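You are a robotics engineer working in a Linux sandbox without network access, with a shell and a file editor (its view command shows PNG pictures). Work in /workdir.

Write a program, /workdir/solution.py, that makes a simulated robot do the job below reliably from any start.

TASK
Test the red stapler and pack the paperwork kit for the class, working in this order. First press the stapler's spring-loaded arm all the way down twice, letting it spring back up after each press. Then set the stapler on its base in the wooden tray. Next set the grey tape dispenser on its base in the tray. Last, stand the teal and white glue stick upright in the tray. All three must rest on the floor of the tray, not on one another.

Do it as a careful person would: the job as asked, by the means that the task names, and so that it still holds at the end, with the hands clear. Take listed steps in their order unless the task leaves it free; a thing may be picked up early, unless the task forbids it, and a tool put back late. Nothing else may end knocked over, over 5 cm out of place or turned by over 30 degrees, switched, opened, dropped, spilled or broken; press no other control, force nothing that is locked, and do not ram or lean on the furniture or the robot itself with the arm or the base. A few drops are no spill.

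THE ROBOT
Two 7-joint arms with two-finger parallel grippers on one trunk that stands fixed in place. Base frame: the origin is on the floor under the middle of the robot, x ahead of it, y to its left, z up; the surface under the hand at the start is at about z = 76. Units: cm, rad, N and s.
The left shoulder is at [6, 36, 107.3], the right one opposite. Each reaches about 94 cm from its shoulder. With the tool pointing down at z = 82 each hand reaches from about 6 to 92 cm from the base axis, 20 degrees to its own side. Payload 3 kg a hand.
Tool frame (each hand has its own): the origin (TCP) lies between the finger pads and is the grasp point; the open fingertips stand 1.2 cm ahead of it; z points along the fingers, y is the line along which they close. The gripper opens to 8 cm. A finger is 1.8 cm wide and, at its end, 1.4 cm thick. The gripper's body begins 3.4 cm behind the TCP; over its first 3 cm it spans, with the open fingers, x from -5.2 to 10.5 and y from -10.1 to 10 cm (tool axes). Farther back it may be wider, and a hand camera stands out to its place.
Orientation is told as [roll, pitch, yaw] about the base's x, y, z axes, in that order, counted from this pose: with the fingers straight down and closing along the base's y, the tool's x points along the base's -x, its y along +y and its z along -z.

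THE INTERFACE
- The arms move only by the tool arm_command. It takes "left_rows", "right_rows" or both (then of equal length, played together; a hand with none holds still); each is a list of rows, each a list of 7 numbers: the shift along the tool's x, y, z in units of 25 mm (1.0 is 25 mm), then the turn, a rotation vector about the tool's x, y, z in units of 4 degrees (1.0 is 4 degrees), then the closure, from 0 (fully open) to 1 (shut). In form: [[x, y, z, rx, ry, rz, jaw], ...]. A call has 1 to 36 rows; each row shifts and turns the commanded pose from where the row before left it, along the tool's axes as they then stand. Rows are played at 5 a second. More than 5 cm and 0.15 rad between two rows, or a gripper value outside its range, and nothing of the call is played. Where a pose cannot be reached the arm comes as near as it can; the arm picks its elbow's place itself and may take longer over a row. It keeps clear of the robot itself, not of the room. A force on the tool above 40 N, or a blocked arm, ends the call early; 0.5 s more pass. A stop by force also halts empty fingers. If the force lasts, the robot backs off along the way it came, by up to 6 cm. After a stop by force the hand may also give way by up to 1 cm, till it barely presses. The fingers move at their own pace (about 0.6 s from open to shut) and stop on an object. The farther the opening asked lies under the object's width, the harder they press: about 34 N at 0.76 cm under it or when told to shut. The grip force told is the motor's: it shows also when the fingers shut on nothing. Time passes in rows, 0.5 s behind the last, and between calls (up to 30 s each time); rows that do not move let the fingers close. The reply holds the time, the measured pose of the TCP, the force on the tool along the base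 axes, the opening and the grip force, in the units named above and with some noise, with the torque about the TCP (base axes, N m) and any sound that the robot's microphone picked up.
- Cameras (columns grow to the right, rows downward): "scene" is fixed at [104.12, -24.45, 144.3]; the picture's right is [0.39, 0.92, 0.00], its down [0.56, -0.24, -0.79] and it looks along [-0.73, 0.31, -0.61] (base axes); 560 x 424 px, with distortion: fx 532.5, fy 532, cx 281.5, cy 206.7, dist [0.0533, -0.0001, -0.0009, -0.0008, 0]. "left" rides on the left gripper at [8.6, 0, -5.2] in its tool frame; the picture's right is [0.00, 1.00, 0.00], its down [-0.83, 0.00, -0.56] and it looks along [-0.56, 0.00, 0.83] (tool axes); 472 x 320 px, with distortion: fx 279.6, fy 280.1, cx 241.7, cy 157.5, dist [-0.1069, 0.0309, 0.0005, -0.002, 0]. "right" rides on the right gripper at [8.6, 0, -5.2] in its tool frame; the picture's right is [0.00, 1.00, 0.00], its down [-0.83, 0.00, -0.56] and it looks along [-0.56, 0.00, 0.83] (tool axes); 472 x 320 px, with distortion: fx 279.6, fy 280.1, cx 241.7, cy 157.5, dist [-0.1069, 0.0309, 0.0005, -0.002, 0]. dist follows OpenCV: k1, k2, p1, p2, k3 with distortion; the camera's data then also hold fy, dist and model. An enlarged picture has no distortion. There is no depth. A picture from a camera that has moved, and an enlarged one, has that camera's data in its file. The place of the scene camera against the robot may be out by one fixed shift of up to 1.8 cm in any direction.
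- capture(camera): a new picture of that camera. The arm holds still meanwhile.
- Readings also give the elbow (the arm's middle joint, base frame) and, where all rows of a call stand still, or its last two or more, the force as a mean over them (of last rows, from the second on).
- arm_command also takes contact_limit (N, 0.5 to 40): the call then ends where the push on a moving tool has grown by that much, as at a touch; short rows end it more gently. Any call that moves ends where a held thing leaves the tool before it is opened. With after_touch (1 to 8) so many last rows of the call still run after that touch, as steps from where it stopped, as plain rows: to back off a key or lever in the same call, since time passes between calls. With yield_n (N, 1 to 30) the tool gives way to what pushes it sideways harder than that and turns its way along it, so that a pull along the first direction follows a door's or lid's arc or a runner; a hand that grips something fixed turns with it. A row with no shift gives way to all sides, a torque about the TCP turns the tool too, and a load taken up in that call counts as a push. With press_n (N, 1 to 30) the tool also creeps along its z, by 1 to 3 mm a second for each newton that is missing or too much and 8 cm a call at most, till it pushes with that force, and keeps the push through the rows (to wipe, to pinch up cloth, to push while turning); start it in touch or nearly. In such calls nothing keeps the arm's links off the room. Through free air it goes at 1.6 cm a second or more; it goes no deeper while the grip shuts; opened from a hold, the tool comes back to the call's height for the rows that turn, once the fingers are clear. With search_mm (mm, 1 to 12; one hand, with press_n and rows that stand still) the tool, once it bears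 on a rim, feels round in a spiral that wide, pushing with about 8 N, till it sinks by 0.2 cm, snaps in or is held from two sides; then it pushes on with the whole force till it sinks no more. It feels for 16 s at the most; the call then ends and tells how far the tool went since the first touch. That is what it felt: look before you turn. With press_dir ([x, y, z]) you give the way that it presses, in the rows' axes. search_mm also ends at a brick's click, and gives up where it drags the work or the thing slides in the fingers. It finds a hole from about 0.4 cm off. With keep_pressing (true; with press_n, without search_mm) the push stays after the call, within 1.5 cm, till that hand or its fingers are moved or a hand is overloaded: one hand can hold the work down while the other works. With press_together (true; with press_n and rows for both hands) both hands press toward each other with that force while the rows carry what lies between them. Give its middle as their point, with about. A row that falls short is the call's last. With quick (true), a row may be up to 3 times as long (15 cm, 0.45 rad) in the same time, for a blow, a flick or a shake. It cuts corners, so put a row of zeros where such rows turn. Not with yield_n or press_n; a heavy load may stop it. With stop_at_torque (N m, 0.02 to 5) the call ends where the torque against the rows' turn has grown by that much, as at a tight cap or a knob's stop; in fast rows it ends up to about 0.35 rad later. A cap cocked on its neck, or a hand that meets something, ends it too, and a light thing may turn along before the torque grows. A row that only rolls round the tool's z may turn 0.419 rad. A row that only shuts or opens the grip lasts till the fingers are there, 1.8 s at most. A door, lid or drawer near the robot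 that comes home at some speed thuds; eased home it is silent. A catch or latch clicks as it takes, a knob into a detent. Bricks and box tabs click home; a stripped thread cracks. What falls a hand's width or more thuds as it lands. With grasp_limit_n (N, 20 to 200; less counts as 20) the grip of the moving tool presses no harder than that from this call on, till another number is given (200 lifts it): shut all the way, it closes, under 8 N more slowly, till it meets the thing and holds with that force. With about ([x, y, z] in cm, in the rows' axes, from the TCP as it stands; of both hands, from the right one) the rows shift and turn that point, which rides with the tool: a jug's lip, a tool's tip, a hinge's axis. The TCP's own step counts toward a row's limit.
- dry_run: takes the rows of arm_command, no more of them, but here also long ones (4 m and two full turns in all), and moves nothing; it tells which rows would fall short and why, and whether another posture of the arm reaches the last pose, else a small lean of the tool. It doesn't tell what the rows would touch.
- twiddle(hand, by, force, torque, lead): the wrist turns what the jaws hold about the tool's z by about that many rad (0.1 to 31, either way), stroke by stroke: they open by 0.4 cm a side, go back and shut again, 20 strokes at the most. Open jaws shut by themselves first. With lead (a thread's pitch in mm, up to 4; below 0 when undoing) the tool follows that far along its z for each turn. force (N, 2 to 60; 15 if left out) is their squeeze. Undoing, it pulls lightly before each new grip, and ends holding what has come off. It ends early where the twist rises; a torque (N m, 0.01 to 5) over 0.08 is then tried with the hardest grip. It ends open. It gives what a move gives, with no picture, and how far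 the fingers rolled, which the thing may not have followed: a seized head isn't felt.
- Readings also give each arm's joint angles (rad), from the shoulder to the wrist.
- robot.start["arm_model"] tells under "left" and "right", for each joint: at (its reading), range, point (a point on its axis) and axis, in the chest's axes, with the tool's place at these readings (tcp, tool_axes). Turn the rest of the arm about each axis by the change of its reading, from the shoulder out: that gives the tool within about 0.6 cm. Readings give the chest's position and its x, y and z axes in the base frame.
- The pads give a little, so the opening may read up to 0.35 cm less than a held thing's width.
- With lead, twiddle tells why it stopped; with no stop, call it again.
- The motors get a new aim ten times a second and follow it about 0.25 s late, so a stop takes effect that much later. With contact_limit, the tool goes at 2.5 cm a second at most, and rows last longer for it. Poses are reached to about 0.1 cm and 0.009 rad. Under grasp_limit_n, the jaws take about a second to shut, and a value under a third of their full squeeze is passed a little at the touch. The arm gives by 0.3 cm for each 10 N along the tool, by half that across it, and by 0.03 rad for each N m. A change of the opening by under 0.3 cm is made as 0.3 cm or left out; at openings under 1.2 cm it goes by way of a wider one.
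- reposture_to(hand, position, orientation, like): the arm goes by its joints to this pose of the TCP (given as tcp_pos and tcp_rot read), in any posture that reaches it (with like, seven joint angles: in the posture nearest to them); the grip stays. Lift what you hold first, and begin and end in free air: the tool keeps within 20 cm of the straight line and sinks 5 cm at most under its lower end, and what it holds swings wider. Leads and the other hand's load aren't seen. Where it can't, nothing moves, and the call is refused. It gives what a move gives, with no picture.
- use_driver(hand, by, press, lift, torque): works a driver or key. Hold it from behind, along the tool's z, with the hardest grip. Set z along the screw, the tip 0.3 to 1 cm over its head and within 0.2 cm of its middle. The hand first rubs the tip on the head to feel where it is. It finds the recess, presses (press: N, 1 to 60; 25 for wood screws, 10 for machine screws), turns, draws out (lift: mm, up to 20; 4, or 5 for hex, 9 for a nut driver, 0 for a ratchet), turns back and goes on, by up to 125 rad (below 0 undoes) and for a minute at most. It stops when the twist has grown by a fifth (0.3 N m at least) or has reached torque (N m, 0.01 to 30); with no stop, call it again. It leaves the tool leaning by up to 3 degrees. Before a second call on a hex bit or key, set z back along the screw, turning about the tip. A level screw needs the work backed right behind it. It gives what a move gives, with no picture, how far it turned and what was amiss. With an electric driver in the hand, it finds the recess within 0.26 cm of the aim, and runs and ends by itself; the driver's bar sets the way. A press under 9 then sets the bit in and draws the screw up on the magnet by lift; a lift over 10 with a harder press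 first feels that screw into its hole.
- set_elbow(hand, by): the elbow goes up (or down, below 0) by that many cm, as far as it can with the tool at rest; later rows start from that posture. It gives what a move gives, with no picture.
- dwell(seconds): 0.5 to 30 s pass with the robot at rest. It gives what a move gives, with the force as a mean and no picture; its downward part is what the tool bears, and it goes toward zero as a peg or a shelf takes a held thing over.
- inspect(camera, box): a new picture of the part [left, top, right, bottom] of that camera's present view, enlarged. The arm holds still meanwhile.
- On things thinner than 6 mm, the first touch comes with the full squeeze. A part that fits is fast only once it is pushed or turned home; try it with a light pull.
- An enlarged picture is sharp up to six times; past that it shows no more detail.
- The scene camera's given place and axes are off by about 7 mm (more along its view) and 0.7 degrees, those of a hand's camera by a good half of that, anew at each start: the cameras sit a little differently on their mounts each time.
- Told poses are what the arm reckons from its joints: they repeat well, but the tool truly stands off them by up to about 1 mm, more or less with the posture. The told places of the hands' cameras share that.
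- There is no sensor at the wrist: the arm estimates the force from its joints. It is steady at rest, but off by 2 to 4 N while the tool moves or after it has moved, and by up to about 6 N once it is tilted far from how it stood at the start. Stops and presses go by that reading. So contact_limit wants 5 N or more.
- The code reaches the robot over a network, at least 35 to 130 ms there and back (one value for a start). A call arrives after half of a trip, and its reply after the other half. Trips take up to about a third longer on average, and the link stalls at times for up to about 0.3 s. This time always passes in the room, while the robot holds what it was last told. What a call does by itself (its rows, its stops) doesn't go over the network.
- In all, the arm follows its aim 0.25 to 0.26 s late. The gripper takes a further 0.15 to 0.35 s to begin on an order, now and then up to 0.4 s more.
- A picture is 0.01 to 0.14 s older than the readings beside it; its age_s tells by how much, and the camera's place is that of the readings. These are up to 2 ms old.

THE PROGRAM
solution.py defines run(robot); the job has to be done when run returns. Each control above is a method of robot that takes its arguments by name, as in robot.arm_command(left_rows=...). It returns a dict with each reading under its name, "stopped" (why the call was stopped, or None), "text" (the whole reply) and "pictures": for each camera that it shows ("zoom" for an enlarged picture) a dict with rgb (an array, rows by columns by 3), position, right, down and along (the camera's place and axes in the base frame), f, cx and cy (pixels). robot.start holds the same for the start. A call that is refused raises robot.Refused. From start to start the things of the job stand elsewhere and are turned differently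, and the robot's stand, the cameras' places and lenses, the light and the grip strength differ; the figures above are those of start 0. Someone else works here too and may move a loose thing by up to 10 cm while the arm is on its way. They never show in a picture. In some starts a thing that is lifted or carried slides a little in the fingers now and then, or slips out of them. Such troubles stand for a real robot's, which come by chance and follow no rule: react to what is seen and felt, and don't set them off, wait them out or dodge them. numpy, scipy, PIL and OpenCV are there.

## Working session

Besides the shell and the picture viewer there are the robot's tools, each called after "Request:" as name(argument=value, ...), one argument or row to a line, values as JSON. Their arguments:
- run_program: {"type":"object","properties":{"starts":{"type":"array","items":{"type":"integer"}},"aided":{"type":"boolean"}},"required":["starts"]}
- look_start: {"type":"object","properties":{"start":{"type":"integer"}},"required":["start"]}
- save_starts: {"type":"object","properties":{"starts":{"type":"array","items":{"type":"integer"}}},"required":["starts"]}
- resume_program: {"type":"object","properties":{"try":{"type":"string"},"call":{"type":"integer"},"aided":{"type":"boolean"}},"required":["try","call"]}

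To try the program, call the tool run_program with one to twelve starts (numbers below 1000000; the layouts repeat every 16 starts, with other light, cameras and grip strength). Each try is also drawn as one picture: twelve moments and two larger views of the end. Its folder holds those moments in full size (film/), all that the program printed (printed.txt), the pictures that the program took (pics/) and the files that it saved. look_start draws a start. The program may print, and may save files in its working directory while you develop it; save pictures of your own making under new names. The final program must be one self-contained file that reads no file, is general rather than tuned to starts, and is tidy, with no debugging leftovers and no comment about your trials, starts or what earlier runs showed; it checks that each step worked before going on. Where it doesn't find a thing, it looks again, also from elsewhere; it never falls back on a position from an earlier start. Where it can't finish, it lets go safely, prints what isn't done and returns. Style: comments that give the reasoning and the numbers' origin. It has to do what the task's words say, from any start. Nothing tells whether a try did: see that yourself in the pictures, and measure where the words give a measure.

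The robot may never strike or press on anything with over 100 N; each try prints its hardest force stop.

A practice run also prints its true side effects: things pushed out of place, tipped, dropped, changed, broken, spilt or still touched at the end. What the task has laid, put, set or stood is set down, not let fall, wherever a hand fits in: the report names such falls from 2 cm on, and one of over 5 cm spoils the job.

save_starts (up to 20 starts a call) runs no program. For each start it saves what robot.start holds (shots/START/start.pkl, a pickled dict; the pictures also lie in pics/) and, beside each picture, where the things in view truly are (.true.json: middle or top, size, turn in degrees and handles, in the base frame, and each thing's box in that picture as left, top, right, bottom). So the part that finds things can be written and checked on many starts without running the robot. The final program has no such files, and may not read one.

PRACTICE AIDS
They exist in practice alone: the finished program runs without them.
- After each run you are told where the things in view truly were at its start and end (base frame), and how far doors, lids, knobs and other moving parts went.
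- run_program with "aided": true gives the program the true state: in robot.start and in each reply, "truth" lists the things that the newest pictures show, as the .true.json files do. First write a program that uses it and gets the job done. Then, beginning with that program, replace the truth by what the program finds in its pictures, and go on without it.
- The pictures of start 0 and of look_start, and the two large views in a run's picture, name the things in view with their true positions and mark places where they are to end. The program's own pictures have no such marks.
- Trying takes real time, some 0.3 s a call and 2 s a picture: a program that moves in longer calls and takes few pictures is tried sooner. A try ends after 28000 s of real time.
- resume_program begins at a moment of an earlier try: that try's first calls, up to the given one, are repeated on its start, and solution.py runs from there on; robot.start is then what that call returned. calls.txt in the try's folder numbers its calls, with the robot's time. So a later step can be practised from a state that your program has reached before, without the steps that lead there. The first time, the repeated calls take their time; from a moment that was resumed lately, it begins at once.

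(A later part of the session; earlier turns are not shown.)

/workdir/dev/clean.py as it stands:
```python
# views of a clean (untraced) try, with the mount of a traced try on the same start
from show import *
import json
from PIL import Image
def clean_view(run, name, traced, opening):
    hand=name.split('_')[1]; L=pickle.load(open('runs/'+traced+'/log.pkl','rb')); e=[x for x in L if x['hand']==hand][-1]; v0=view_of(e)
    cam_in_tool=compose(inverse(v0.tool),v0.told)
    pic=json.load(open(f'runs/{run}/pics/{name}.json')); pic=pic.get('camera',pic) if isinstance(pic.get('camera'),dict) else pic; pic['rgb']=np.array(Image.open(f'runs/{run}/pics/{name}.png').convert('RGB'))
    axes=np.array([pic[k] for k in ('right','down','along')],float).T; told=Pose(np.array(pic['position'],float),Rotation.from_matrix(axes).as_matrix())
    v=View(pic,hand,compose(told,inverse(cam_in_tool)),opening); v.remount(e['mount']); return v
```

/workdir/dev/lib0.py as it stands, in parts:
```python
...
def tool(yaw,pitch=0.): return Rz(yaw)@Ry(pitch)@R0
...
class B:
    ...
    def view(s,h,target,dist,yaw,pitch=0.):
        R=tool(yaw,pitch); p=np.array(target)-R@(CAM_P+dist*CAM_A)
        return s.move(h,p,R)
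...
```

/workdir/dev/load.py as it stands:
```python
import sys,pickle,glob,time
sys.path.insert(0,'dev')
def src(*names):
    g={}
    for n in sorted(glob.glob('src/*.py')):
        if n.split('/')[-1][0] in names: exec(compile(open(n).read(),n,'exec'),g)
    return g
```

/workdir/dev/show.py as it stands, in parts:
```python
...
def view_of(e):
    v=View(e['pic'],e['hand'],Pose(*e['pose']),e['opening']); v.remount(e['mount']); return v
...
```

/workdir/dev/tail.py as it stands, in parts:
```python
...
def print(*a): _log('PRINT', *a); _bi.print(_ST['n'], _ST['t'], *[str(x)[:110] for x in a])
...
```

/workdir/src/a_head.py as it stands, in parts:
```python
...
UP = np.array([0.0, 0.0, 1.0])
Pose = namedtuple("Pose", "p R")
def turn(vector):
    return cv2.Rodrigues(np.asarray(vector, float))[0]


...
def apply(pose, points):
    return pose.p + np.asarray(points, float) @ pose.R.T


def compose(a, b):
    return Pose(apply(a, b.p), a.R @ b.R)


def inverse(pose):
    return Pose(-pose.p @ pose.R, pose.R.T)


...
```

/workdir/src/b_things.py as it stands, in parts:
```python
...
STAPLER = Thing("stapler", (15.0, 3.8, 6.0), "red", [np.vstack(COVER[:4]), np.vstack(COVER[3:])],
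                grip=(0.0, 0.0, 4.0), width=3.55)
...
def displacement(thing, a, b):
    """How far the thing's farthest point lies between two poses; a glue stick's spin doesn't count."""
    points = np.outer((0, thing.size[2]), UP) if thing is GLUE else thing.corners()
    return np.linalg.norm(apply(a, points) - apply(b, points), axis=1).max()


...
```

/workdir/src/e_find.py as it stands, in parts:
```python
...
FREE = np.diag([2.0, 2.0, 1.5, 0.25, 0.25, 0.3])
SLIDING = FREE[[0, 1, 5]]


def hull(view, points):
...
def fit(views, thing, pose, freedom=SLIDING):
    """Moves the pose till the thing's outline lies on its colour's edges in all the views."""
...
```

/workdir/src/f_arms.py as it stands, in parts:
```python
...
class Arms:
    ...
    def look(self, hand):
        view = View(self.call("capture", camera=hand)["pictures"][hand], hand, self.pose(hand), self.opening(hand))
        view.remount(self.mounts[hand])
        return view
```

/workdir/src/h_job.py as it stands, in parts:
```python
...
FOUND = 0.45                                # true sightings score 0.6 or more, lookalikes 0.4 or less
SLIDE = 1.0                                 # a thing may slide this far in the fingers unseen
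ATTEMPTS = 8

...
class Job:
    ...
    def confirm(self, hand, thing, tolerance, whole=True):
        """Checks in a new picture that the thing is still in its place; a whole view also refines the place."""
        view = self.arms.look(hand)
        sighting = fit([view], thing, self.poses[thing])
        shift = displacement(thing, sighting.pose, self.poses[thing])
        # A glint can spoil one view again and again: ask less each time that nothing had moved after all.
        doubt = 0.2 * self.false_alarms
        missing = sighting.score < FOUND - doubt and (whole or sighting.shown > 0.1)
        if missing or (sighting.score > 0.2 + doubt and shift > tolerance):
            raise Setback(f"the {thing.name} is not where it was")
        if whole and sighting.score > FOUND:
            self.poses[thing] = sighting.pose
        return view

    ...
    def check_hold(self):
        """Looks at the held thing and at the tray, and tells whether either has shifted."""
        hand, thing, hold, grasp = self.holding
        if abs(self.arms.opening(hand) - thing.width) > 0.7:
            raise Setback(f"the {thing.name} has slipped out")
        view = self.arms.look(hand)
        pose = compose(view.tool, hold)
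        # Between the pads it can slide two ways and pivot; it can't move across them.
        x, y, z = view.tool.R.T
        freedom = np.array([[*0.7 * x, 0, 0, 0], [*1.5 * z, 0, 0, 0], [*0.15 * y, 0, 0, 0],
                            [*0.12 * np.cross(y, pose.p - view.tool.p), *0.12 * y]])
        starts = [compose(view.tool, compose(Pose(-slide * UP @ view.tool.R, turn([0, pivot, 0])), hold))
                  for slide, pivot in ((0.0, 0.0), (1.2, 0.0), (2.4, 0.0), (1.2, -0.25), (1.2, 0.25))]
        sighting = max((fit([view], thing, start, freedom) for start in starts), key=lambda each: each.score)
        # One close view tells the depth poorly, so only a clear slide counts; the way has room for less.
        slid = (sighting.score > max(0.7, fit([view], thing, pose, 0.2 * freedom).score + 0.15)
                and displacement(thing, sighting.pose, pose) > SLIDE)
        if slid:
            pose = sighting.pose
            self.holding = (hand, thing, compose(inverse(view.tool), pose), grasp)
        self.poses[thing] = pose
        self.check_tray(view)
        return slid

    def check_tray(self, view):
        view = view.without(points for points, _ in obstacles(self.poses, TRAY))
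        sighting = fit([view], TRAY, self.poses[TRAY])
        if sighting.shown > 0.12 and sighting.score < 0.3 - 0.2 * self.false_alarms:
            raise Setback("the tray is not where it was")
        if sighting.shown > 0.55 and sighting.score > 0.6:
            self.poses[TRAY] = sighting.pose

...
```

```bash
cd /workdir && cat dev/tr.sh dev/tail.py dev/topple.py dev/d2.py; ls runs | tail -30; bash dev/tr.sh runs/019_start114 | head -150
```

```text
#!/bin/bash
# brief trace: events only, with the line before each Setback
for d in "$@"; do echo "== $d"; grep -B1 -h "PRINT Set" $d/trace.txt | grep -v '^--' > /tmp/sb; grep -E "MOVED|SLID|TEXT|PRINT|erect" $d/trace.txt | grep -v 'heard: thud' > /tmp/ev; cat /tmp/sb /tmp/ev | awk '!s[$0]++' | sort -s -n -k1,1 | cut -c1-170; done


# ---- DEV ONLY
import pickle as _pk, time as _time, traceback as _tb, builtins as _bi
_LOG = open('trace.txt', 'w'); _VIEWS = []; _TRUTH = {}; _ST = {'n': 0, 't': 0, 'job': None, 'rel': None}
_NAMES = {'stapler': STAPLER, 'tape dispenser': DISPENSER, 'glue stick': GLUE, 'wooden project tray': TRAY}
np.set_printoptions(precision=2, suppress=True, linewidth=200)
def _log(*a): _bi.print(_ST['n'], _ST['t'], *a, file=_LOG, flush=True)
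def print(*a): _log('PRINT', *a); _bi.print(_ST['n'], _ST['t'], *[str(x)[:110] for x in a])
class _Robot:
    def __init__(s, r): s.r = r; s.start = r.start; s.Refused = r.Refused; s.note(r.start)
    def note(s, rep):
        _ST['t'] = rep.get('time', _ST['t']); t = rep.get('truth'); job = _ST['job']
        if t:
            if isinstance(t, dict): t = t.get('things', t)
            for x in t:
                o = _TRUTH.get(x['name']); _TRUTH[x['name']] = x
                if x['name'] == 'stapler arm' and o and abs(o['now'] - x['now']) > .7: _log('HINGE', x['now'])
                if x['name'] in _NAMES and o and job:
                    if job.holding and job.holding[1] is _NAMES[x['name']]:
                        h = job.holding[0]
                        if h + '_tcp_pos' in rep:
                            R = Rotation.from_euler('xyz', rep[h + '_tcp_rot']).as_matrix() @ TOOL_DOWN; rel = R.T @ (np.array(x['centre']) - rep[h + '_tcp_pos'])
                            if _ST['rel'] is None or np.abs(rel - _ST['rel'][0]).max() > .35 or abs(x['tilt'] - _ST['rel'][1]) > 2:
                                _log('HELD' if _ST['rel'] is None else 'SLID', x['name'], rel, 'tilt', x['tilt'], x['foot_top_z'], rep[h + '_width']); _ST['rel'] = (rel, x['tilt'])
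                    elif np.abs(np.array(x['centre']) - o['centre']).max() > .35: _log('MOVED', x['name'], o['centre'], o['yaw'], '->', x['centre'], x['yaw'], 'tilt', x['tilt'])
        if job and not job.holding: _ST['rel'] = None
        for l in rep['text'].split('\n'):
            if l.startswith(('heard', 'left hand', 'right hand')) or (l.startswith('stopped') and 'as was asked' not in l): _log('TEXT', l[:220])
    def __getattr__(s, k):
        def f(**a):
            rep = getattr(s.r, k)(**a); _ST['n'] += 1; s.note(rep)
            if k == 'capture': _ST['pic'] = rep['pictures'][a['camera']]
            if k == 'dry_run' and not _ST.get('dry'): _ST['dry'] = 1; _log('DRY', {q: v for q, v in rep.items() if q not in ('truth', 'pictures')})
            return rep
        return f
def _wrap(cls, name, after=None):
    g = getattr(cls, name)
    def f(s, *a, **k):
        if not after: _log('>', name, *[x.name if isinstance(x, Thing) else x for x in a if isinstance(x, (Thing, str, np.ndarray))])
        r = g(s, *a, **k)
        if after: after(s, r, *a)
        return r
    setattr(cls, name, f)
def _seen(s, v, hand):
    job = _ST['job']; _VIEWS.append(dict(n=_ST['n'], tag=_tb.extract_stack()[-3].name, hand=hand, pic=_ST['pic'], pose=tuple(v.tool), opening=v.opening, mount=s.mounts[hand], truth=dict(_TRUTH), poses={t.name: tuple(p) for t, p in job.poses.items()}))
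_wrap(Arms, 'look', _seen)
for _n in ('find', 'press', 'push_home', 'pack', 'pick', 'carry', 'set_down', 'let_go', 'recover', 'erect', 'inspect'):
    if hasattr(Job, _n): _wrap(Job, _n)
_wrap(Arms, 'feel', lambda s, r, h, aim, st: _log('feel', r, 'dz', (s.aim(h) - aim)[:3], s.readings[h + '_wrist_force']))
_ch = Job.check_hold
def _check_hold(s):
    h0 = s.holding[2]; r = _ch(s); _VIEWS[-1]['hold'] = (s.holding[1].name, tuple(h0))
    if r: _log('SEEN-SLIDE', s.holding[2].p - h0.p, np.degrees(Rotation.from_matrix(s.holding[2].R @ h0.R.T).as_rotvec()), _err(s.holding[1], s.poses[s.holding[1]]))
    return r
Job.check_hold = _check_hold
def _err(thing, pose):
    x = [t for n, t in _TRUTH.items() if _NAMES.get(n) is thing]
    if not x or pose is None: return ''
    return 'err %s %.0f' % (apply(pose, [0, 0, 1.6 if thing is STAPLER else thing.size[2] / 2]) - x[0]['centre'], 0 if thing is GLUE else math.degrees(wrap((heading(pose) - math.radians(x[0]['yaw'])) * (2 if thing is TRAY else 1)) / (2 if thing is TRAY else 1)))
_fit, _locate = fit, locate
def fit(views, thing, pose, *a):
    r = _fit(views, thing, pose, *a); who = _tb.extract_stack()[-2].name
    if who not in ('locate', 'locate_fallen', '<genexpr>', '<listcomp>'): _log('  fit', who, thing.name, '%.2f (%.2f) shift %.2f' % (r.score, r.shown, displacement(thing, r.pose, pose)), _err(thing, r.pose))
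    return r
def locate(views, thing, *a):
    r = _locate(views, thing, *a); _log('  locate', thing.name, '%.2f (%.2f)' % (r.score, r.shown), '' if r.pose is None else '%s tilt %.0f up %s' % (r.pose.p, math.degrees(tilt(r.pose)), r.pose.R[:, 2]), _err(thing, r.pose)); return r
_wrap(Job, 'push_home', lambda s, r, h, aim: _log('pressed', s.arms.aim(h)[2] - aim[2], s.arms.readings[h + '_wrist_force']))
_wrap(Job, '__init__', lambda s, r, *a: _ST.update(job=s))
_run = run
def run(robot):
    try: _run(_Robot(robot))
    finally:
        _log('END cpu', round(_time.process_time(), 1), {n: (t['centre'], t['tilt']) for n, t in _TRUTH.items() if n in _NAMES}); _pk.dump(_VIEWS, open('log.pkl', 'wb'))


# ---- DEV ONLY: tip the glue stick over, once, to practise the recovery
_T = {}
_carry = Job.carry
def _tcarry(s, places):
    hand, thing, hold, grasp = s.holding
    if thing is not GLUE or _T: return _carry(s, places)
    rng = _T['rng'] = np.random.default_rng(int(s.arms.robot.start['pictures']['left']['rgb'].astype(int).sum()))
    here = s.arms.aim(hand); s.arms.move(hand, raised(here, 1.0)); foot = compose(s.arms.pose(hand), hold).p
    if IN_TRAY: goal = _carry(s, places); hand, thing, hold, grasp = s.holding; s.arms.move(hand, raised(goal, 1.0)); foot = compose(s.arms.pose(hand), hold).p
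    for _ in range(60):
        a = rng.uniform(0, 6.283); axis = np.array([math.cos(a), math.sin(a), 0]); lean = Pose(foot, turn(axis * 0.42) @ compose(s.arms.pose(hand), hold).R)
        tool = compose(lean, inverse(hold)); aim = aim_for(hand, tool)
        if abs(axis @ s.arms.pose(hand).R[:, 1]) > 0.5 and effort(hand, aim) < 9 and clearance(hand_solids(aim, 8), obstacles(s.poses, GLUE)) > 0.5: break
    ch = compose(inverse(s.arms.pose(hand)), tool); rv = Rotation.from_matrix(ch.R).as_rotvec(); rows = []; prev = Pose(np.zeros(3), np.eye(3))
    for k in range(1, 7):
        cur = Pose(ch.p * k / 6, turn(rv * k / 6)); d = compose(inverse(prev), cur); prev = cur
        rows.append(np.r_[d.p / 2.5, Rotation.from_matrix(d.R).as_rotvec(degrees=True) / 4, 1.0].tolist())
    s.arms.play({hand: rows}); s.arms.set_fingers(hand, OPEN); s.arms.play({hand: s.arms.still(hand, 4)})
    _log('TEXT INJECT topple', foot)
    raise Setback('toppled (injected)')
Job.carry = _tcarry
IN_TRAY = False
012_start107
012_start108
012_start109
012_start110
012_start111
013_start101
013_start105
013_start109
013_start111
014_start109
015_start105
016_start105
017_start112
017_start113
017_start114
017_start115
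017_start116
017_start117
018_start113
018_start114
018_start115
018_start117
018_start118
018_start119
019_start114
019_start115
019_start117
019_start118
019_start119
019_start120
== runs/019_start114
63 83.1 SEEN-SLIDE [-1.04  0.14 -0.47] [ -0.   -13.34   0.  ] err [-0.07  0.01  0.34] 1
66 86.4 SLID tape dispenser [-1.45  0.05  0.68] tilt 7 [80.0, 89.0] 5.79
68 88.3 SLID tape dispenser [-1.49  0.05  0.66] tilt 14 [78.4, 89.0] 5.79
72 92.0   fit check_tray tray 0.98 (0.18) shift 0.33 err [ 0.08 -0.06  0.  ] -1
72 92.0 PRINT Setback: the tape dispenser met something on its way down
73 97.6 SLID tape dispenser [-1.52  0.05  0.68] tilt 1 [81.6, 89.0] 5.79
130 167.5 SLID glue stick [ 1.2  -0.04  2.19] tilt 24 [76.2, 86.5] 2.4
131 169.1 SLID glue stick [6.21 2.69 1.85] tilt 90 [75.6, 78.9] 8.0
132 170.4 TEXT INJECT topple [87.76 10.56 76.93]
132 170.4 PRINT Setback: toppled (injected)
142 178.4 TEXT left hand would fall short: row 2 (row 2: the arm is stretched; short by 2.7 cm and 0.244 rad; no clear posture reaches the last pose from here; it does wi
161 207.1   fit confirm glue stick 0.43 (0.97) shift 2.04 err [ 0.7  -1.83 -0.13] 0
161 207.1 PRINT Setback: the glue stick is not where it was
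192 247.8   fit confirm glue stick 0.46 (0.97) shift 2.09 err [ 0.79 -1.85 -0.13] 0
192 247.8 PRINT Setback: the glue stick is not where it was
228 297.2 SLID glue stick [-1.98 -0.02  1.31] tilt 64 [81.5, 88.6] 2.37
230 300.2 SLID glue stick [-2.05  0.    1.36] tilt 43 [81.3, 90.7] 2.37
232 303.1 SLID glue stick [-2.   -0.03  1.32] tilt 22 [81.3, 91.5] 2.37
234 305.9 SLID glue stick [-2.02 -0.04  1.39] tilt 0 [81.5, 91.2] 2.37
252 332.7 PRINT Done: the stapler is tested and the kit is packed.
```

```bash
cd /workdir && awk '$1>=50 && $1<=125' runs/019_start114/trace.txt | cut -c1-200; cat dev/show.py
```

```text
51 66.5   fit confirm stapler 0.89 (1.00) shift 0.26 err [-0.19  0.03 -0.  ] 1
51 66.5   fit check_tray tray 0.88 (0.64) shift 0.13 err [0.   0.11 0.  ] -0
51 66.5 > pack tape dispenser
53 69.9 > pick right tape dispenser [ 59.86 -26.98  80.15   1.2   -0.  ]
55 73.1   fit confirm tape dispenser 0.74 (1.00) shift 0.38 err [-0.14 -0.24 -0.  ] 1
57 74.9   fit confirm tape dispenser 0.69 (1.00) shift 0.07 err [-0.17 -0.19 -0.  ] 1
58 78.0 feel False dz [-0.02 -0.01  0.07] [0.6, -0.2, 0.0]
59 78.0   fit confirm tape dispenser 0.81 (0.31) shift 0.06 err [-0.19 -0.16 -0.  ] 1
61 80.8 > carry
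62 83.1 HELD tape dispenser [-1.43  0.07  0.63] tilt 0 [80.2, 87.5] 5.79
63 83.1   fit check_hold tape dispenser 0.61 (0.27) shift 0.05 err [-0.02 -0.25  0.01] 1
63 83.1   fit check_tray tray 0.98 (0.07) shift 0.43 err [0.1  0.27 0.  ] 1
63 83.1 SEEN-SLIDE [-1.04  0.14 -0.47] [ -0.   -13.34   0.  ] err [-0.07  0.01  0.34] 1
65 84.3   fit check_hold tape dispenser 0.81 (0.31) shift 0.01 err [-0.09 -0.03  0.41] 1
65 84.3   fit check_tray tray 0.98 (0.07) shift 0.73 err [0.08 0.24 0.  ] 2
66 86.4 SLID tape dispenser [-1.45  0.05  0.68] tilt 7 [80.0, 89.0] 5.79
67 86.4   fit check_hold tape dispenser 0.95 (0.31) shift 0.03 err [-0.07  0.06  0.42] -0
67 86.4   fit check_tray tray 0.00 (0.00) shift 0.21 err [-0.04  0.04  0.  ] 0
68 88.3 SLID tape dispenser [-1.49  0.05  0.66] tilt 14 [78.4, 89.0] 5.79
69 88.3   fit check_hold tape dispenser 0.87 (0.31) shift 0.13 err [-0.04  0.13  0.48] 1
69 88.3   fit check_tray tray 0.98 (0.21) shift 0.38 err [ 0.09 -0.05  0.  ] -1
69 88.3 > set_down [55.68 -6.67 80.8   1.02  0.23]
70 90.9 feel True dz [0.03 0.02 2.64] [-0.5, 0.4, -4.7]
71 92.0 feel True dz [-0.01 -0.05  2.57] [-0.8, -0.6, -4.8]
72 92.0   fit check_hold tape dispenser 0.85 (0.30) shift 0.17 err [-0.02  0.16  0.51] -0
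72 92.0   fit check_tray tray 0.98 (0.18) shift 0.33 err [ 0.08 -0.06  0.  ] -1
72 92.0 PRINT Setback: the tape dispenser met something on its way down
72 92.0 > recover tape dispenser
73 97.6 SLID tape dispenser [-1.52  0.05  0.68] tilt 1 [81.6, 89.0] 5.79
74 103.2 feel True dz [ 0.1  -0.08  0.72] [-2.0, -1.5, -4.5]
74 103.2 > let_go
78 107.7 > find tape dispenser
88 116.5   locate tape dispenser 0.67 (2.99) [ 60.4  -25.79  76.  ] tilt 0 up [0. 0. 1.] err [0.   0.11 0.  ] -1
88 116.5 > inspect
98 126.5 > find stapler
98 126.5   locate stapler 0.84 (3.00) [48.69 -0.9  76.6 ] tilt 0 up [0. 0. 1.] err [-0.21 -0.   -0.  ] 1
98 126.5 > find tray
98 126.5   locate tray 0.83 (2.62) [54.43 -1.29 76.  ] tilt 0 up [0. 0. 1.] err [0.03 0.11 0.  ] 0
98 126.5 > pack tape dispenser
99 126.5 > pick right tape dispenser [ 59.97 -26.91  80.15   1.2   -0.  ]
101 129.4   fit confirm tape dispenser 0.72 (1.00) shift 0.43 err [-0.18 -0.16  0.  ] 0
103 130.5   fit confirm tape dispenser 0.70 (1.00) shift 0.03 err [-0.21 -0.17  0.  ] 0
104 133.6 feel False dz [-0.06  0.09 -0.06] [-0.4, -0.1, 1.2]
105 133.6   fit confirm tape dispenser 0.80 (0.31) shift 0.07 err [-0.17 -0.13  0.  ] -0
107 136.4 > carry
108 137.9 HELD tape dispenser [-1.37  0.1   0.56] tilt 0 [80.3, 87.6] 5.79
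109 137.9   fit check_hold tape dispenser 0.59 (0.28) shift 0.05 err [ 0.02 -0.22 -0.01] 0
109 137.9   fit check_tray tray 0.00 (0.00) shift 0.00 err [0.03 0.11 0.  ] 0
111 140.1   fit check_hold tape dispenser 0.73 (0.19) shift 0.04 err [-0.03 -0.15 -0.09] 0
111 140.1   fit check_tray tray 0.00 (0.00) shift 0.48 err [0.12 0.27 0.  ] 2
113 141.8   fit check_hold tape dispenser 0.73 (0.27) shift 0.08 err [-0.08 -0.13  0.11] 0
113 141.8   fit check_tray tray 0.00 (0.00) shift 0.18 err [ 0.04 -0.07  0.  ] 0
113 141.8 > set_down [55.61 -6.61 80.74  1.02 -0.  ]
114 146.0 feel True dz [0.   0.04 0.63] [-0.7, -1.3, -3.8]
114 146.0 > let_go
118 149.7   fit confirm tape dispenser 0.84 (1.00) shift 0.16 err [-0.19 -0.13 -0.  ] 0
118 149.7   fit check_tray tray 0.72 (0.59) shift 0.10 err [-0.02  0.06  0.  ] 0
118 149.7 > pack glue stick
120 153.8 > pick left glue stick [88.   10.56 83.3  -0.52 -0.5 ]
122 157.6   fit confirm glue stick 0.64 (1.00) shift 0.28 err [ 0.08 -0.11  0.05] 0
124 158.9   fit confirm glue stick 0.70 (1.00) shift 0.13 err [-0.02 -0.02  0.05] 0
125 162.4 feel False dz [0.04 0.03 0.05] [2.4, -1.2, -1.3]
from common import *
def entry(d,n):
    L=pickle.load(open('runs/'+d+'/log.pkl','rb')); return [e for e in L if e['n']==n][0]
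def view_of(e):
    v=View(e['pic'],e['hand'],Pose(*e['pose']),e['opening']); v.remount(e['mount']); return v
def full(v,th,p,lbl=''):
    e=edges([v],th,p,.8); im=v.rgb.astype(np.uint8); cm=(np.dstack([v.colour(th.colour)*200+40]*3)*v.valid[...,None]).astype(np.uint8).copy()
    if len(e.gap):
        uv=v.project(e.points); u2=v.project(e.points+e.pull*e.gap[:,None]/(e.pull**2).sum(1,keepdims=True))
        for q,q2,ss in zip(uv,u2,e.strength):
            cv2.circle(cm,tuple(q.round().astype(int)),1,(0,255,0),-1)
            if ss>.1: cv2.circle(cm,tuple(q2.round().astype(int)),1,(255,0,255),-1)
    return [lab(im,lbl),cm]
if __name__=='__main__':
    ims=[]
    for a in sys.argv[1:]:
        d,n,t=a.split(':'); e=entry(d,int(n)); v=view_of(e); name=[k for k in TN if k.startswith(t)][0]; th=TN[name]
        p=tp(e['truth'],name) if name in e['truth'] else Pose(*e['poses'][th.name])
        if th is TRAY: v=v.without(pt for pt,_ in obstacles({q:Pose(*e['poses'][q.name]) for q in KIT if q.name in e['poses']}))
        s=fit([v],th,p); ims+=full(v,th,s.pose,'%s %.2f (%.2f)'%(a,s.score,s.shown))
    mont(ims,4 if len(ims)>4 else 2,'pics/m.png',.8 if len(ims)>4 else 1)
```

```bash
cd /workdir && cat dev/common.py dev/t18.py && python3 dev/show.py 019_start114:63:tape 019_start114:69:tape
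```

```text
from load import *
globals().update(src(*'abcdefgh'))
from geo import frame
from mont import mont,lab
np.set_printoptions(precision=2,suppress=True,linewidth=200)
TN={'stapler':STAPLER,'tape dispenser':DISPENSER,'glue stick':GLUE,'wooden project tray':TRAY}
def wrapd(a,p=360): return (a+p/2)%p-p/2
def tp(T,n):
    o,R=frame(T[n])
    if n=='stapler' and 'stapler arm' in T: ax=T['stapler arm']['axis']; R=turn([0,0,math.atan2(ax[0],-ax[1])])
    return Pose(o,R)
def err(p,q,th):
    d=(p.p-q.p)@q.R
    return np.r_[d[:2],0 if th is GLUE else wrapd(np.degrees(heading(p)-heading(q)),180 if th is TRAY else 360)]
def crop(v,th,p,lbl='',S=240,reach=.8):
    e=edges([v],th,p,reach)
    if not len(e.gap): return None
    uv=v.project(e.points); u2=v.project(e.points+e.pull*e.gap[:,None]/(e.pull**2).sum(1,keepdims=True)); c=(uv.max(0)+uv.min(0))/2; h=max(np.ptp(uv,axis=0).max()*.65,30); k=S/2/h
    A=np.array([[k,0,S/2-k*c[0]],[0,k,S/2-k*c[1]]]); im=cv2.warpAffine(v.rgb.astype(np.uint8),A,(S,S)); cm=cv2.warpAffine((np.dstack([v.colour(th.colour)*200+40]*3)*v.valid[...,None]).astype(np.uint8),A,(S,S))
    for q,q2,ss in zip(uv,u2,e.strength):
        cv2.circle(cm,tuple((q*k+A[:,2]).round().astype(int)),1,(0,255,0),-1)
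        if ss>.1: cv2.circle(cm,tuple((q2*k+A[:,2]).round().astype(int)),1,(255,0,255),-1)
    return np.vstack([lab(im,lbl),cm])
from clean import *
import glob,os
def held(view,th,h):
    pose=compose(view.tool,h); x,y,z=view.tool.R.T
    F=np.array([[*0.7*x,0,0,0],[*1.5*z,0,0,0],[*0.15*y,0,0,0],[*0.12*np.cross(y,pose.p-view.tool.p),*0.12*y]])
    return fit([view],th,pose,.2*F).score, fit([view],th,pose,F).score, view_edges(view,th,pose,.8)
R={}
for d in sorted(glob.glob('runs/00[789]_*')+glob.glob('runs/01*')):
    if not os.path.exists(d+'/log.pkl'): continue
    L=pickle.load(open(d+'/log.pkl','rb')); first=None; row=[]
    for e in L+[{}]:
        if 'hold' not in e:
            if row: R.setdefault(n,[]).append(row)
            first=None; row=[]; continue
        n,h=e['hold']; first=first or h; v=view_of(e)
        if v.opening>1.5: row.append(held(v,TN[n],Pose(*first))[:2])
for n in R:
    A=np.array([x for r in R[n] for x in r]); D=np.array([np.array(x)-r[0] for r in R[n] for x in r[1:]])
    print(n,len(A),np.percentile(A,[0,2,10,50],axis=0).T,'drop',np.percentile(D,[0,2,10,50],axis=0).T)
```

View /workdir/pics/m.png

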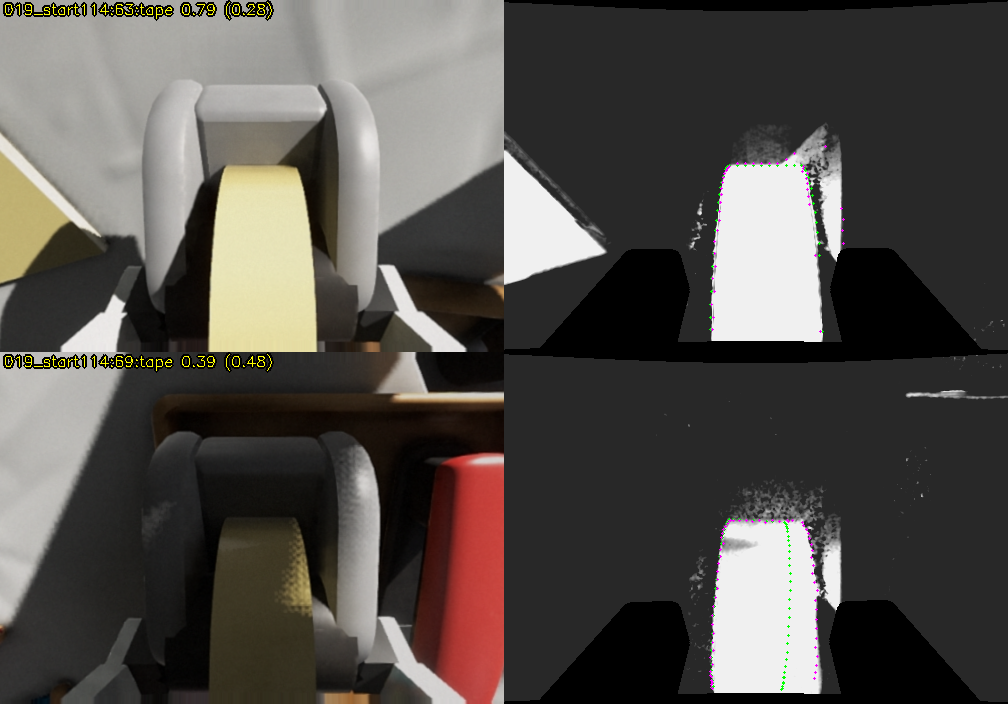

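```bash
cd /workdir && grep -H -E "SLID|SEEN-SLIDE" runs/0*/trace.txt | grep -v -E "runs/01[789]" | sed 's/runs\///; s/\/trace.txt//' | cut -c1-150 | head -90; cat dev/clean.py
```

```text
008_start4:115 128.7 SLID stapler [-1.02  2.2   6.66] tilt 0 [76.0, 79.2] 0.0
009_start13:65 83.6 SEEN-SLIDE [ 0.45 -0.11 -0.42] [-0.    0.58  0.  ] err [-0.64 -0.21  0.44] 1
009_start16:101 125.1 SEEN-SLIDE [0.29 0.05 0.43] [0.   1.11 0.  ] err [-0.05 -0.1  -0.4 ] 1
009_start16:123 152.3 SEEN-SLIDE [ 0.13 -0.13  2.68] [ 0.   -0.03  0.  ] err [-0.06  0.25  0.15] 0
010_start12:92 109.2 SEEN-SLIDE [ 0.27 -0.01  0.71] [-0.    0.86 -0.  ] err [ 0.1   0.01 -0.69] 0
010_start12:120 147.5 SLID glue stick [0.14 0.17 7.74] tilt 0 [76.0, 85.7] 3.2
010_start13:65 84.3 SEEN-SLIDE [-0.37 -0.02 -0.6 ] [-0.    1.07  0.  ] err [0.44 0.01 0.58] -0
010_start13:67 85.4 SEEN-SLIDE [-0.14 -0.03 -0.67] [-0.    0.21 -0.  ] err [ 0.58 -0.06  1.29] -0
010_start13:69 86.5 SEEN-SLIDE [-0.04 -0.01 -0.92] [0.   0.57 0.  ] err [ 0.68 -0.04  2.18] -0
010_start13:73 91.0 SEEN-SLIDE [0.47 0.01 2.34] [ 0.   -3.34 -0.  ] err [ 0.07 -0.11 -0.14] -1
010_start13:99 125.1 SLID glue stick [ 3.78 -0.    6.79] tilt 0 [76.0, 85.7] 3.22
010_start15:117 150.1 SLID glue stick [0.12 0.03 7.92] tilt 0 [76.0, 85.7] 3.18
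010_start7:91 116.8 SLID glue stick [ 0.26 -0.06  7.93] tilt 0 [76.0, 85.7] 3.22
011_start12:70 80.1 SLID stapler [1.   1.04 4.19] tilt 56 [76.2, 84.3] 4.35
011_start13:70 83.8 SLID stapler [-1.13  2.14  6.84] tilt 0 [76.0, 79.2] 4.34
011_start13:125 152.9 SLID tape dispenser [-1.39 -1.87  4.86] tilt 0 [76.0, 83.2] 6.61
011_start13:181 223.5 SLID glue stick [ 3.28 -0.69 10.18] tilt 0 [76.0, 85.7] 3.22
011_start15:42 51.2 SLID stapler [0.22 0.75 6.84] tilt 0 [76.0, 79.2] 4.34
011_start15:101 119.9 SLID tape dispenser [ 3.82 -0.07  3.1 ] tilt 0 [78.8, 86.0] 6.61
011_start15:199 230.8 SLID glue stick [ 2.56 -1.9   7.83] tilt 0 [76.0, 85.7] 3.18
011_start6:43 55.6 SLID stapler [1.35 1.85 6.91] tilt 0 [76.0, 79.2] 4.33
011_start6:102 124.0 SLID tape dispenser [-1.55 -2.24  4.88] tilt 0 [76.0, 83.2] 6.59
011_start6:157 190.3 SLID glue stick [ 0.54  0.93 11.04] tilt 0 [76.0, 85.7] 3.25
011_start7:43 54.2 SLID stapler [ 2.47 -1.13  6.83] tilt 0 [76.0, 79.2] 4.32
011_start7:129 156.3 SLID tape dispenser [-1.    0.06  5.06] tilt 0 [76.0, 83.2] 6.58
011_start7:185 224.4 SLID glue stick [ 1.1  -1.7   7.79] tilt 0 [76.0, 85.7] 3.22
011_start7:253 306.6 SEEN-SLIDE [0.04 0.05 1.51] [-0.    0.24  0.  ] err [-0.13 -0.08  0.04] 0
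011_start9:43 54.4 SLID stapler [4.02 0.19 4.55] tilt 13 [76.5, 83.1] 4.32
011_start9:77 92.0 SLID stapler [0.11 0.15 2.58] tilt 5 [80.8, 85.4] 3.59
011_start9:102 125.0 SLID tape dispenser [0.96 0.15 3.29] tilt 16 [76.6, 87.9] 6.6
011_start9:240 290.3 SLID tape dispenser [-1.38 -0.07  0.49] tilt 3 [81.2, 88.9] 5.87
# views of a clean (untraced) try, with the mount of a traced try on the same start
from show import *
import json
from PIL import Image
def clean_view(run, name, traced, opening):
    hand=name.split('_')[1]; L=pickle.load(open('runs/'+traced+'/log.pkl','rb')); e=[x for x in L if x['hand']==hand][-1]; v0=view_of(e)
    cam_in_tool=compose(inverse(v0.tool),v0.told)
    pic=json.load(open(f'runs/{run}/pics/{name}.json')); pic=pic.get('camera',pic) if isinstance(pic.get('camera'),dict) else pic; pic['rgb']=np.array(Image.open(f'runs/{run}/pics/{name}.png').convert('RGB'))
    axes=np.array([pic[k] for k in ('right','down','along')],float).T; told=Pose(np.array(pic['position'],float),Rotation.from_matrix(axes).as_matrix())
    v=View(pic,hand,compose(told,inverse(cam_in_tool)),opening); v.remount(e['mount']); return v
```

```bash
cd /workdir && python3 - <<'E'
import re
p='src/h_job.py'; s=open(p).read()
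a=s.index("        view = self.arms.look(hand)\n        pose = compose(view.tool, hold)")
b=s.index("    def check_tray(self, view):")
s=s[:a]+'''        view = self.arms.look(hand)
        slid_to = locate_held(view, thing, hold)
        if slid_to is not None:
            self.holding = (hand, thing, compose(inverse(view.tool), slid_to), grasp)
        self.poses[thing] = compose(view.tool, self.holding[2])
        self.check_tray(view)
        return slid_to is not None

'''+s[b:]
s=s.replace('''SLIDE = 1.0                                 # a thing may slide this far in the fingers unseen
''','')
s=s.replace('"""Looks at the held thing and at the tray, and tells whether either has shifted."""','"""Looks at the held thing and at the tray, and tells whether the thing has shifted in the fingers."""')
open(p,'w').write(s)
p='src/e_find.py'; s=open(p).read()
s=s.replace('''SLIDING = FREE[[0, 1, 5]]
''','''SLIDING = FREE[[0, 1, 5]]
SLIDE = 1.0                                 # a thing may slide this far in the fingers unseen
''')
s+='''

def locate_held(view, thing, hold):
    """Where a held thing has slid to, or None if the view shows no clear slide from `hold` (in the tool frame)."""
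    pose = compose(view.tool, hold)
    # Between the pads it can slide two ways and pivot, but hardly move across them. Only the stapler's long
    # cover shows a pivot: the roll and the cap look the same either way.
    x, y, z = view.tool.R.T
    freedom = np.array([[*0.7 * x, 0, 0, 0], [*1.5 * z, 0, 0, 0], [*0.15 * y, 0, 0, 0],
                        [*0.12 * np.cross(y, pose.p - view.tool.p), *0.12 * y]])
    shifts = [(0.0, 0.0), (1.2, 0.0), (2.4, 0.0), (1.2, -0.25), (1.2, 0.25)]
    if thing is not STAPLER:
        freedom, shifts = freedom[:3], shifts[:3]
    starts = [compose(view.tool, compose(Pose(-slide * UP @ view.tool.R, turn([0, pivot, 0])), hold))
              for slide, pivot in shifts]
    sightings = [fit([view], thing, pose, 0.2 * freedom)] + [fit([view], thing, start, freedom) for start in starts]
    # One close view tells the depth poorly, so a slide must explain it clearly better than no slide does.
    best = max(sightings, key=lambda each: each.score - 0.15 * (displacement(thing, each.pose, pose) > SLIDE))
    return best.pose if best.score > 0.7 and displacement(thing, best.pose, pose) > SLIDE else None
'''
open(p,'w').write(s)
E
cat > dev/t23.py <<'E'
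from clean import *
import glob,os
from multiprocessing import Pool
def one(d):
    L=pickle.load(open(d+'/log.pkl','rb')); first=None; out=[]; N={}
    for e in L:
        if 'hold' not in e: first=None; continue
        n,h=e['hold']; first=first or h; v=view_of(e); th=TN[n]
        if v.opening<1.5: continue
        N[n]=N.get(n,0)+1
        pose=compose(v.tool,Pose(*first)); r=locate_held(v,th,Pose(*first))
        t=e['truth'].get(n); terr=None if t is None else (np.array(t['centre'])-apply(pose,[0,0,1.6 if th is STAPLER else th.size[2]/2]))
        if r is not None or (terr is not None and np.abs(terr).max()>0.9):
            out.append('%s %d %s seen %s true %s'%(d,e['n'],n,None if r is None else (r.p-pose.p,round(math.degrees(Rotation.from_matrix(r.R@pose.R.T).magnitude()))),terr))
    return out,N
if __name__=='__main__':
    ds=[d for d in sorted(glob.glob('runs/00[789]_*')+glob.glob('runs/0[1-9]*')) if os.path.exists(d+'/log.pkl')]
    T={}
    for o,N in Pool(os.cpu_count()).map(one,ds):
        for l in o: print(l)
        for k in N: T[k]=T.get(k,0)+N[k]
    print(T)
E
nproc; time python3 dev/t23.py
```

```text
2
runs/009_start16 123 glue stick seen (array([-0.13,  0.13, -2.68]), 0) true [-0.07 -0.13 -2.83]
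runs/009_start16 125 glue stick seen (array([-0.1 ,  0.11, -2.68]), 0) true [-0.03 -0.12 -2.78]
runs/009_start16 127 glue stick seen (array([-0.12,  0.2 , -2.61]), 0) true [-0.1  -0.06 -2.79]
runs/009_start16 129 glue stick seen (array([-0.04,  0.03, -2.77]), 0) true [-0.02 -0.1  -2.77]
runs/011_start7 253 glue stick seen (array([-0.04,  0.03, -1.51]), 0) true [ 0.09  0.11 -1.55]
runs/011_start7 255 glue stick seen (array([ 0.04,  0.09, -1.5 ]), 0) true [ 0.09  0.12 -1.55]
runs/011_start7 257 glue stick seen (array([-0.1 ,  0.  , -1.38]), 0) true [ 0.06  0.06 -1.55]
runs/011_start7 259 glue stick seen (array([-0.06,  0.01, -1.37]), 0) true [ 0.1   0.12 -1.54]
runs/018_start115 220 stapler seen None true [-0.24  1.02 -0.11]
runs/018_start115 222 stapler seen None true [-0.23  0.98 -0.03]
runs/018_start115 258 stapler seen None true [-0.17  0.99 -0.01]
runs/018_start115 260 stapler seen None true [-0.14  0.95 -0.08]
runs/018_start115 296 stapler seen None true [-0.18  0.93 -0.04]
runs/018_start115 334 stapler seen None true [-0.31  0.91 -0.08]
runs/018_start115 336 stapler seen None true [-0.28  0.92  0.01]
runs/018_start115 410 stapler seen None true [-0.23  0.96 -0.07]
runs/018_start115 448 stapler seen None true [-0.29  0.96 -0.05]
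{'stapler': 184, 'tape dispenser': 192, 'glue stick': 190}
real	0m28.505s
user	0m51.520s
sys	0m2.193s
```

```bash
cd /workdir && bash dev/tr.sh runs/018_start115 | head -70
```

```text
== runs/018_start115
84 114.2 SLID glue stick [-0.1   0.01  2.61] tilt 24 [76.3, 86.6] 2.41
85 115.8 SLID glue stick [4.48 2.61 4.72] tilt 90 [75.5, 79.0] 7.99
86 117.2 TEXT INJECT topple [66.75 10.07 77.03]
86 117.2 PRINT Setback: toppled (injected)
122 159.2 SLID glue stick [-2.28 -0.02  1.55] tilt 60 [81.2, 89.0] 2.4
124 162.4 SLID glue stick [-2.28  0.    1.53] tilt 30 [81.0, 91.1] 2.4
126 165.6 SLID glue stick [-2.32  0.02  1.49] tilt 0 [81.0, 90.7] 2.4
127 165.6 SEEN-SLIDE [-0.95 -0.04  0.62] [ 0.   -1.96 -0.  ] err [-0.33 -0.31 -0.84] 0
136 179.3 TEXT left hand out of reach, approached as far as the arm can: row 3 (row 3: the arm is stretched; short by 3.0 cm and 0.0 rad)
137 180.4 TEXT left hand out of reach, approached as far as the arm can: row 1 (row 1: the arm is stretched; short by 2.8 cm and 0.0 rad)
137 180.4 PRINT Setback: the left hand fell short
139 182.1 TEXT left hand out of reach, approached as far as the arm can: row 1 (row 1: the arm is stretched; short by 1.3 cm and 0.0 rad)
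141 183.9 TEXT left hand out of reach, approached as far as the arm can: row 1 (row 1: the arm is stretched; short by 1.3 cm and 0.0 rad)
189 242.4   fit confirm stapler 0.93 (1.00) shift 1.67 err [-0.09  0.13  0.29] -0
189 242.4 PRINT Setback: the stapler is not where it was
227 284.7   fit confirm stapler 0.93 (1.00) shift 2.03 err [-0.07  0.14  0.34] 0
227 284.7 PRINT Setback: the stapler is not where it was
265 326.7   fit confirm stapler 0.92 (1.00) shift 1.87 err [-0.08  0.1   0.31] 1
265 326.7 PRINT Setback: the stapler is not where it was
303 370.1   fit confirm stapler 0.92 (1.00) shift 1.90 err [-0.05  0.13  0.31] 0
303 370.1 PRINT Setback: the stapler is not where it was
341 412.7   fit confirm stapler 0.92 (1.00) shift 1.88 err [-0.1   0.17  0.31] 0
341 412.7 PRINT Setback: the stapler is not where it was
379 455.9   fit confirm stapler 0.92 (1.00) shift 1.91 err [-0.11  0.14  0.32] 1
379 455.9 PRINT Setback: the stapler is not where it was
417 498.2   fit confirm stapler 0.93 (1.00) shift 1.97 err [-0.1   0.05  0.31] 1
417 498.2 PRINT Setback: the stapler is not where it was
456 542.1   fit confirm stapler 0.93 (1.00) shift 1.98 err [-0.06  0.05  0.32] 1
456 542.1 PRINT Setback: the stapler is not where it was
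456 542.1 PRINT Stopped, as the stapler gave one setback after another. Not done: clear the hands.
```

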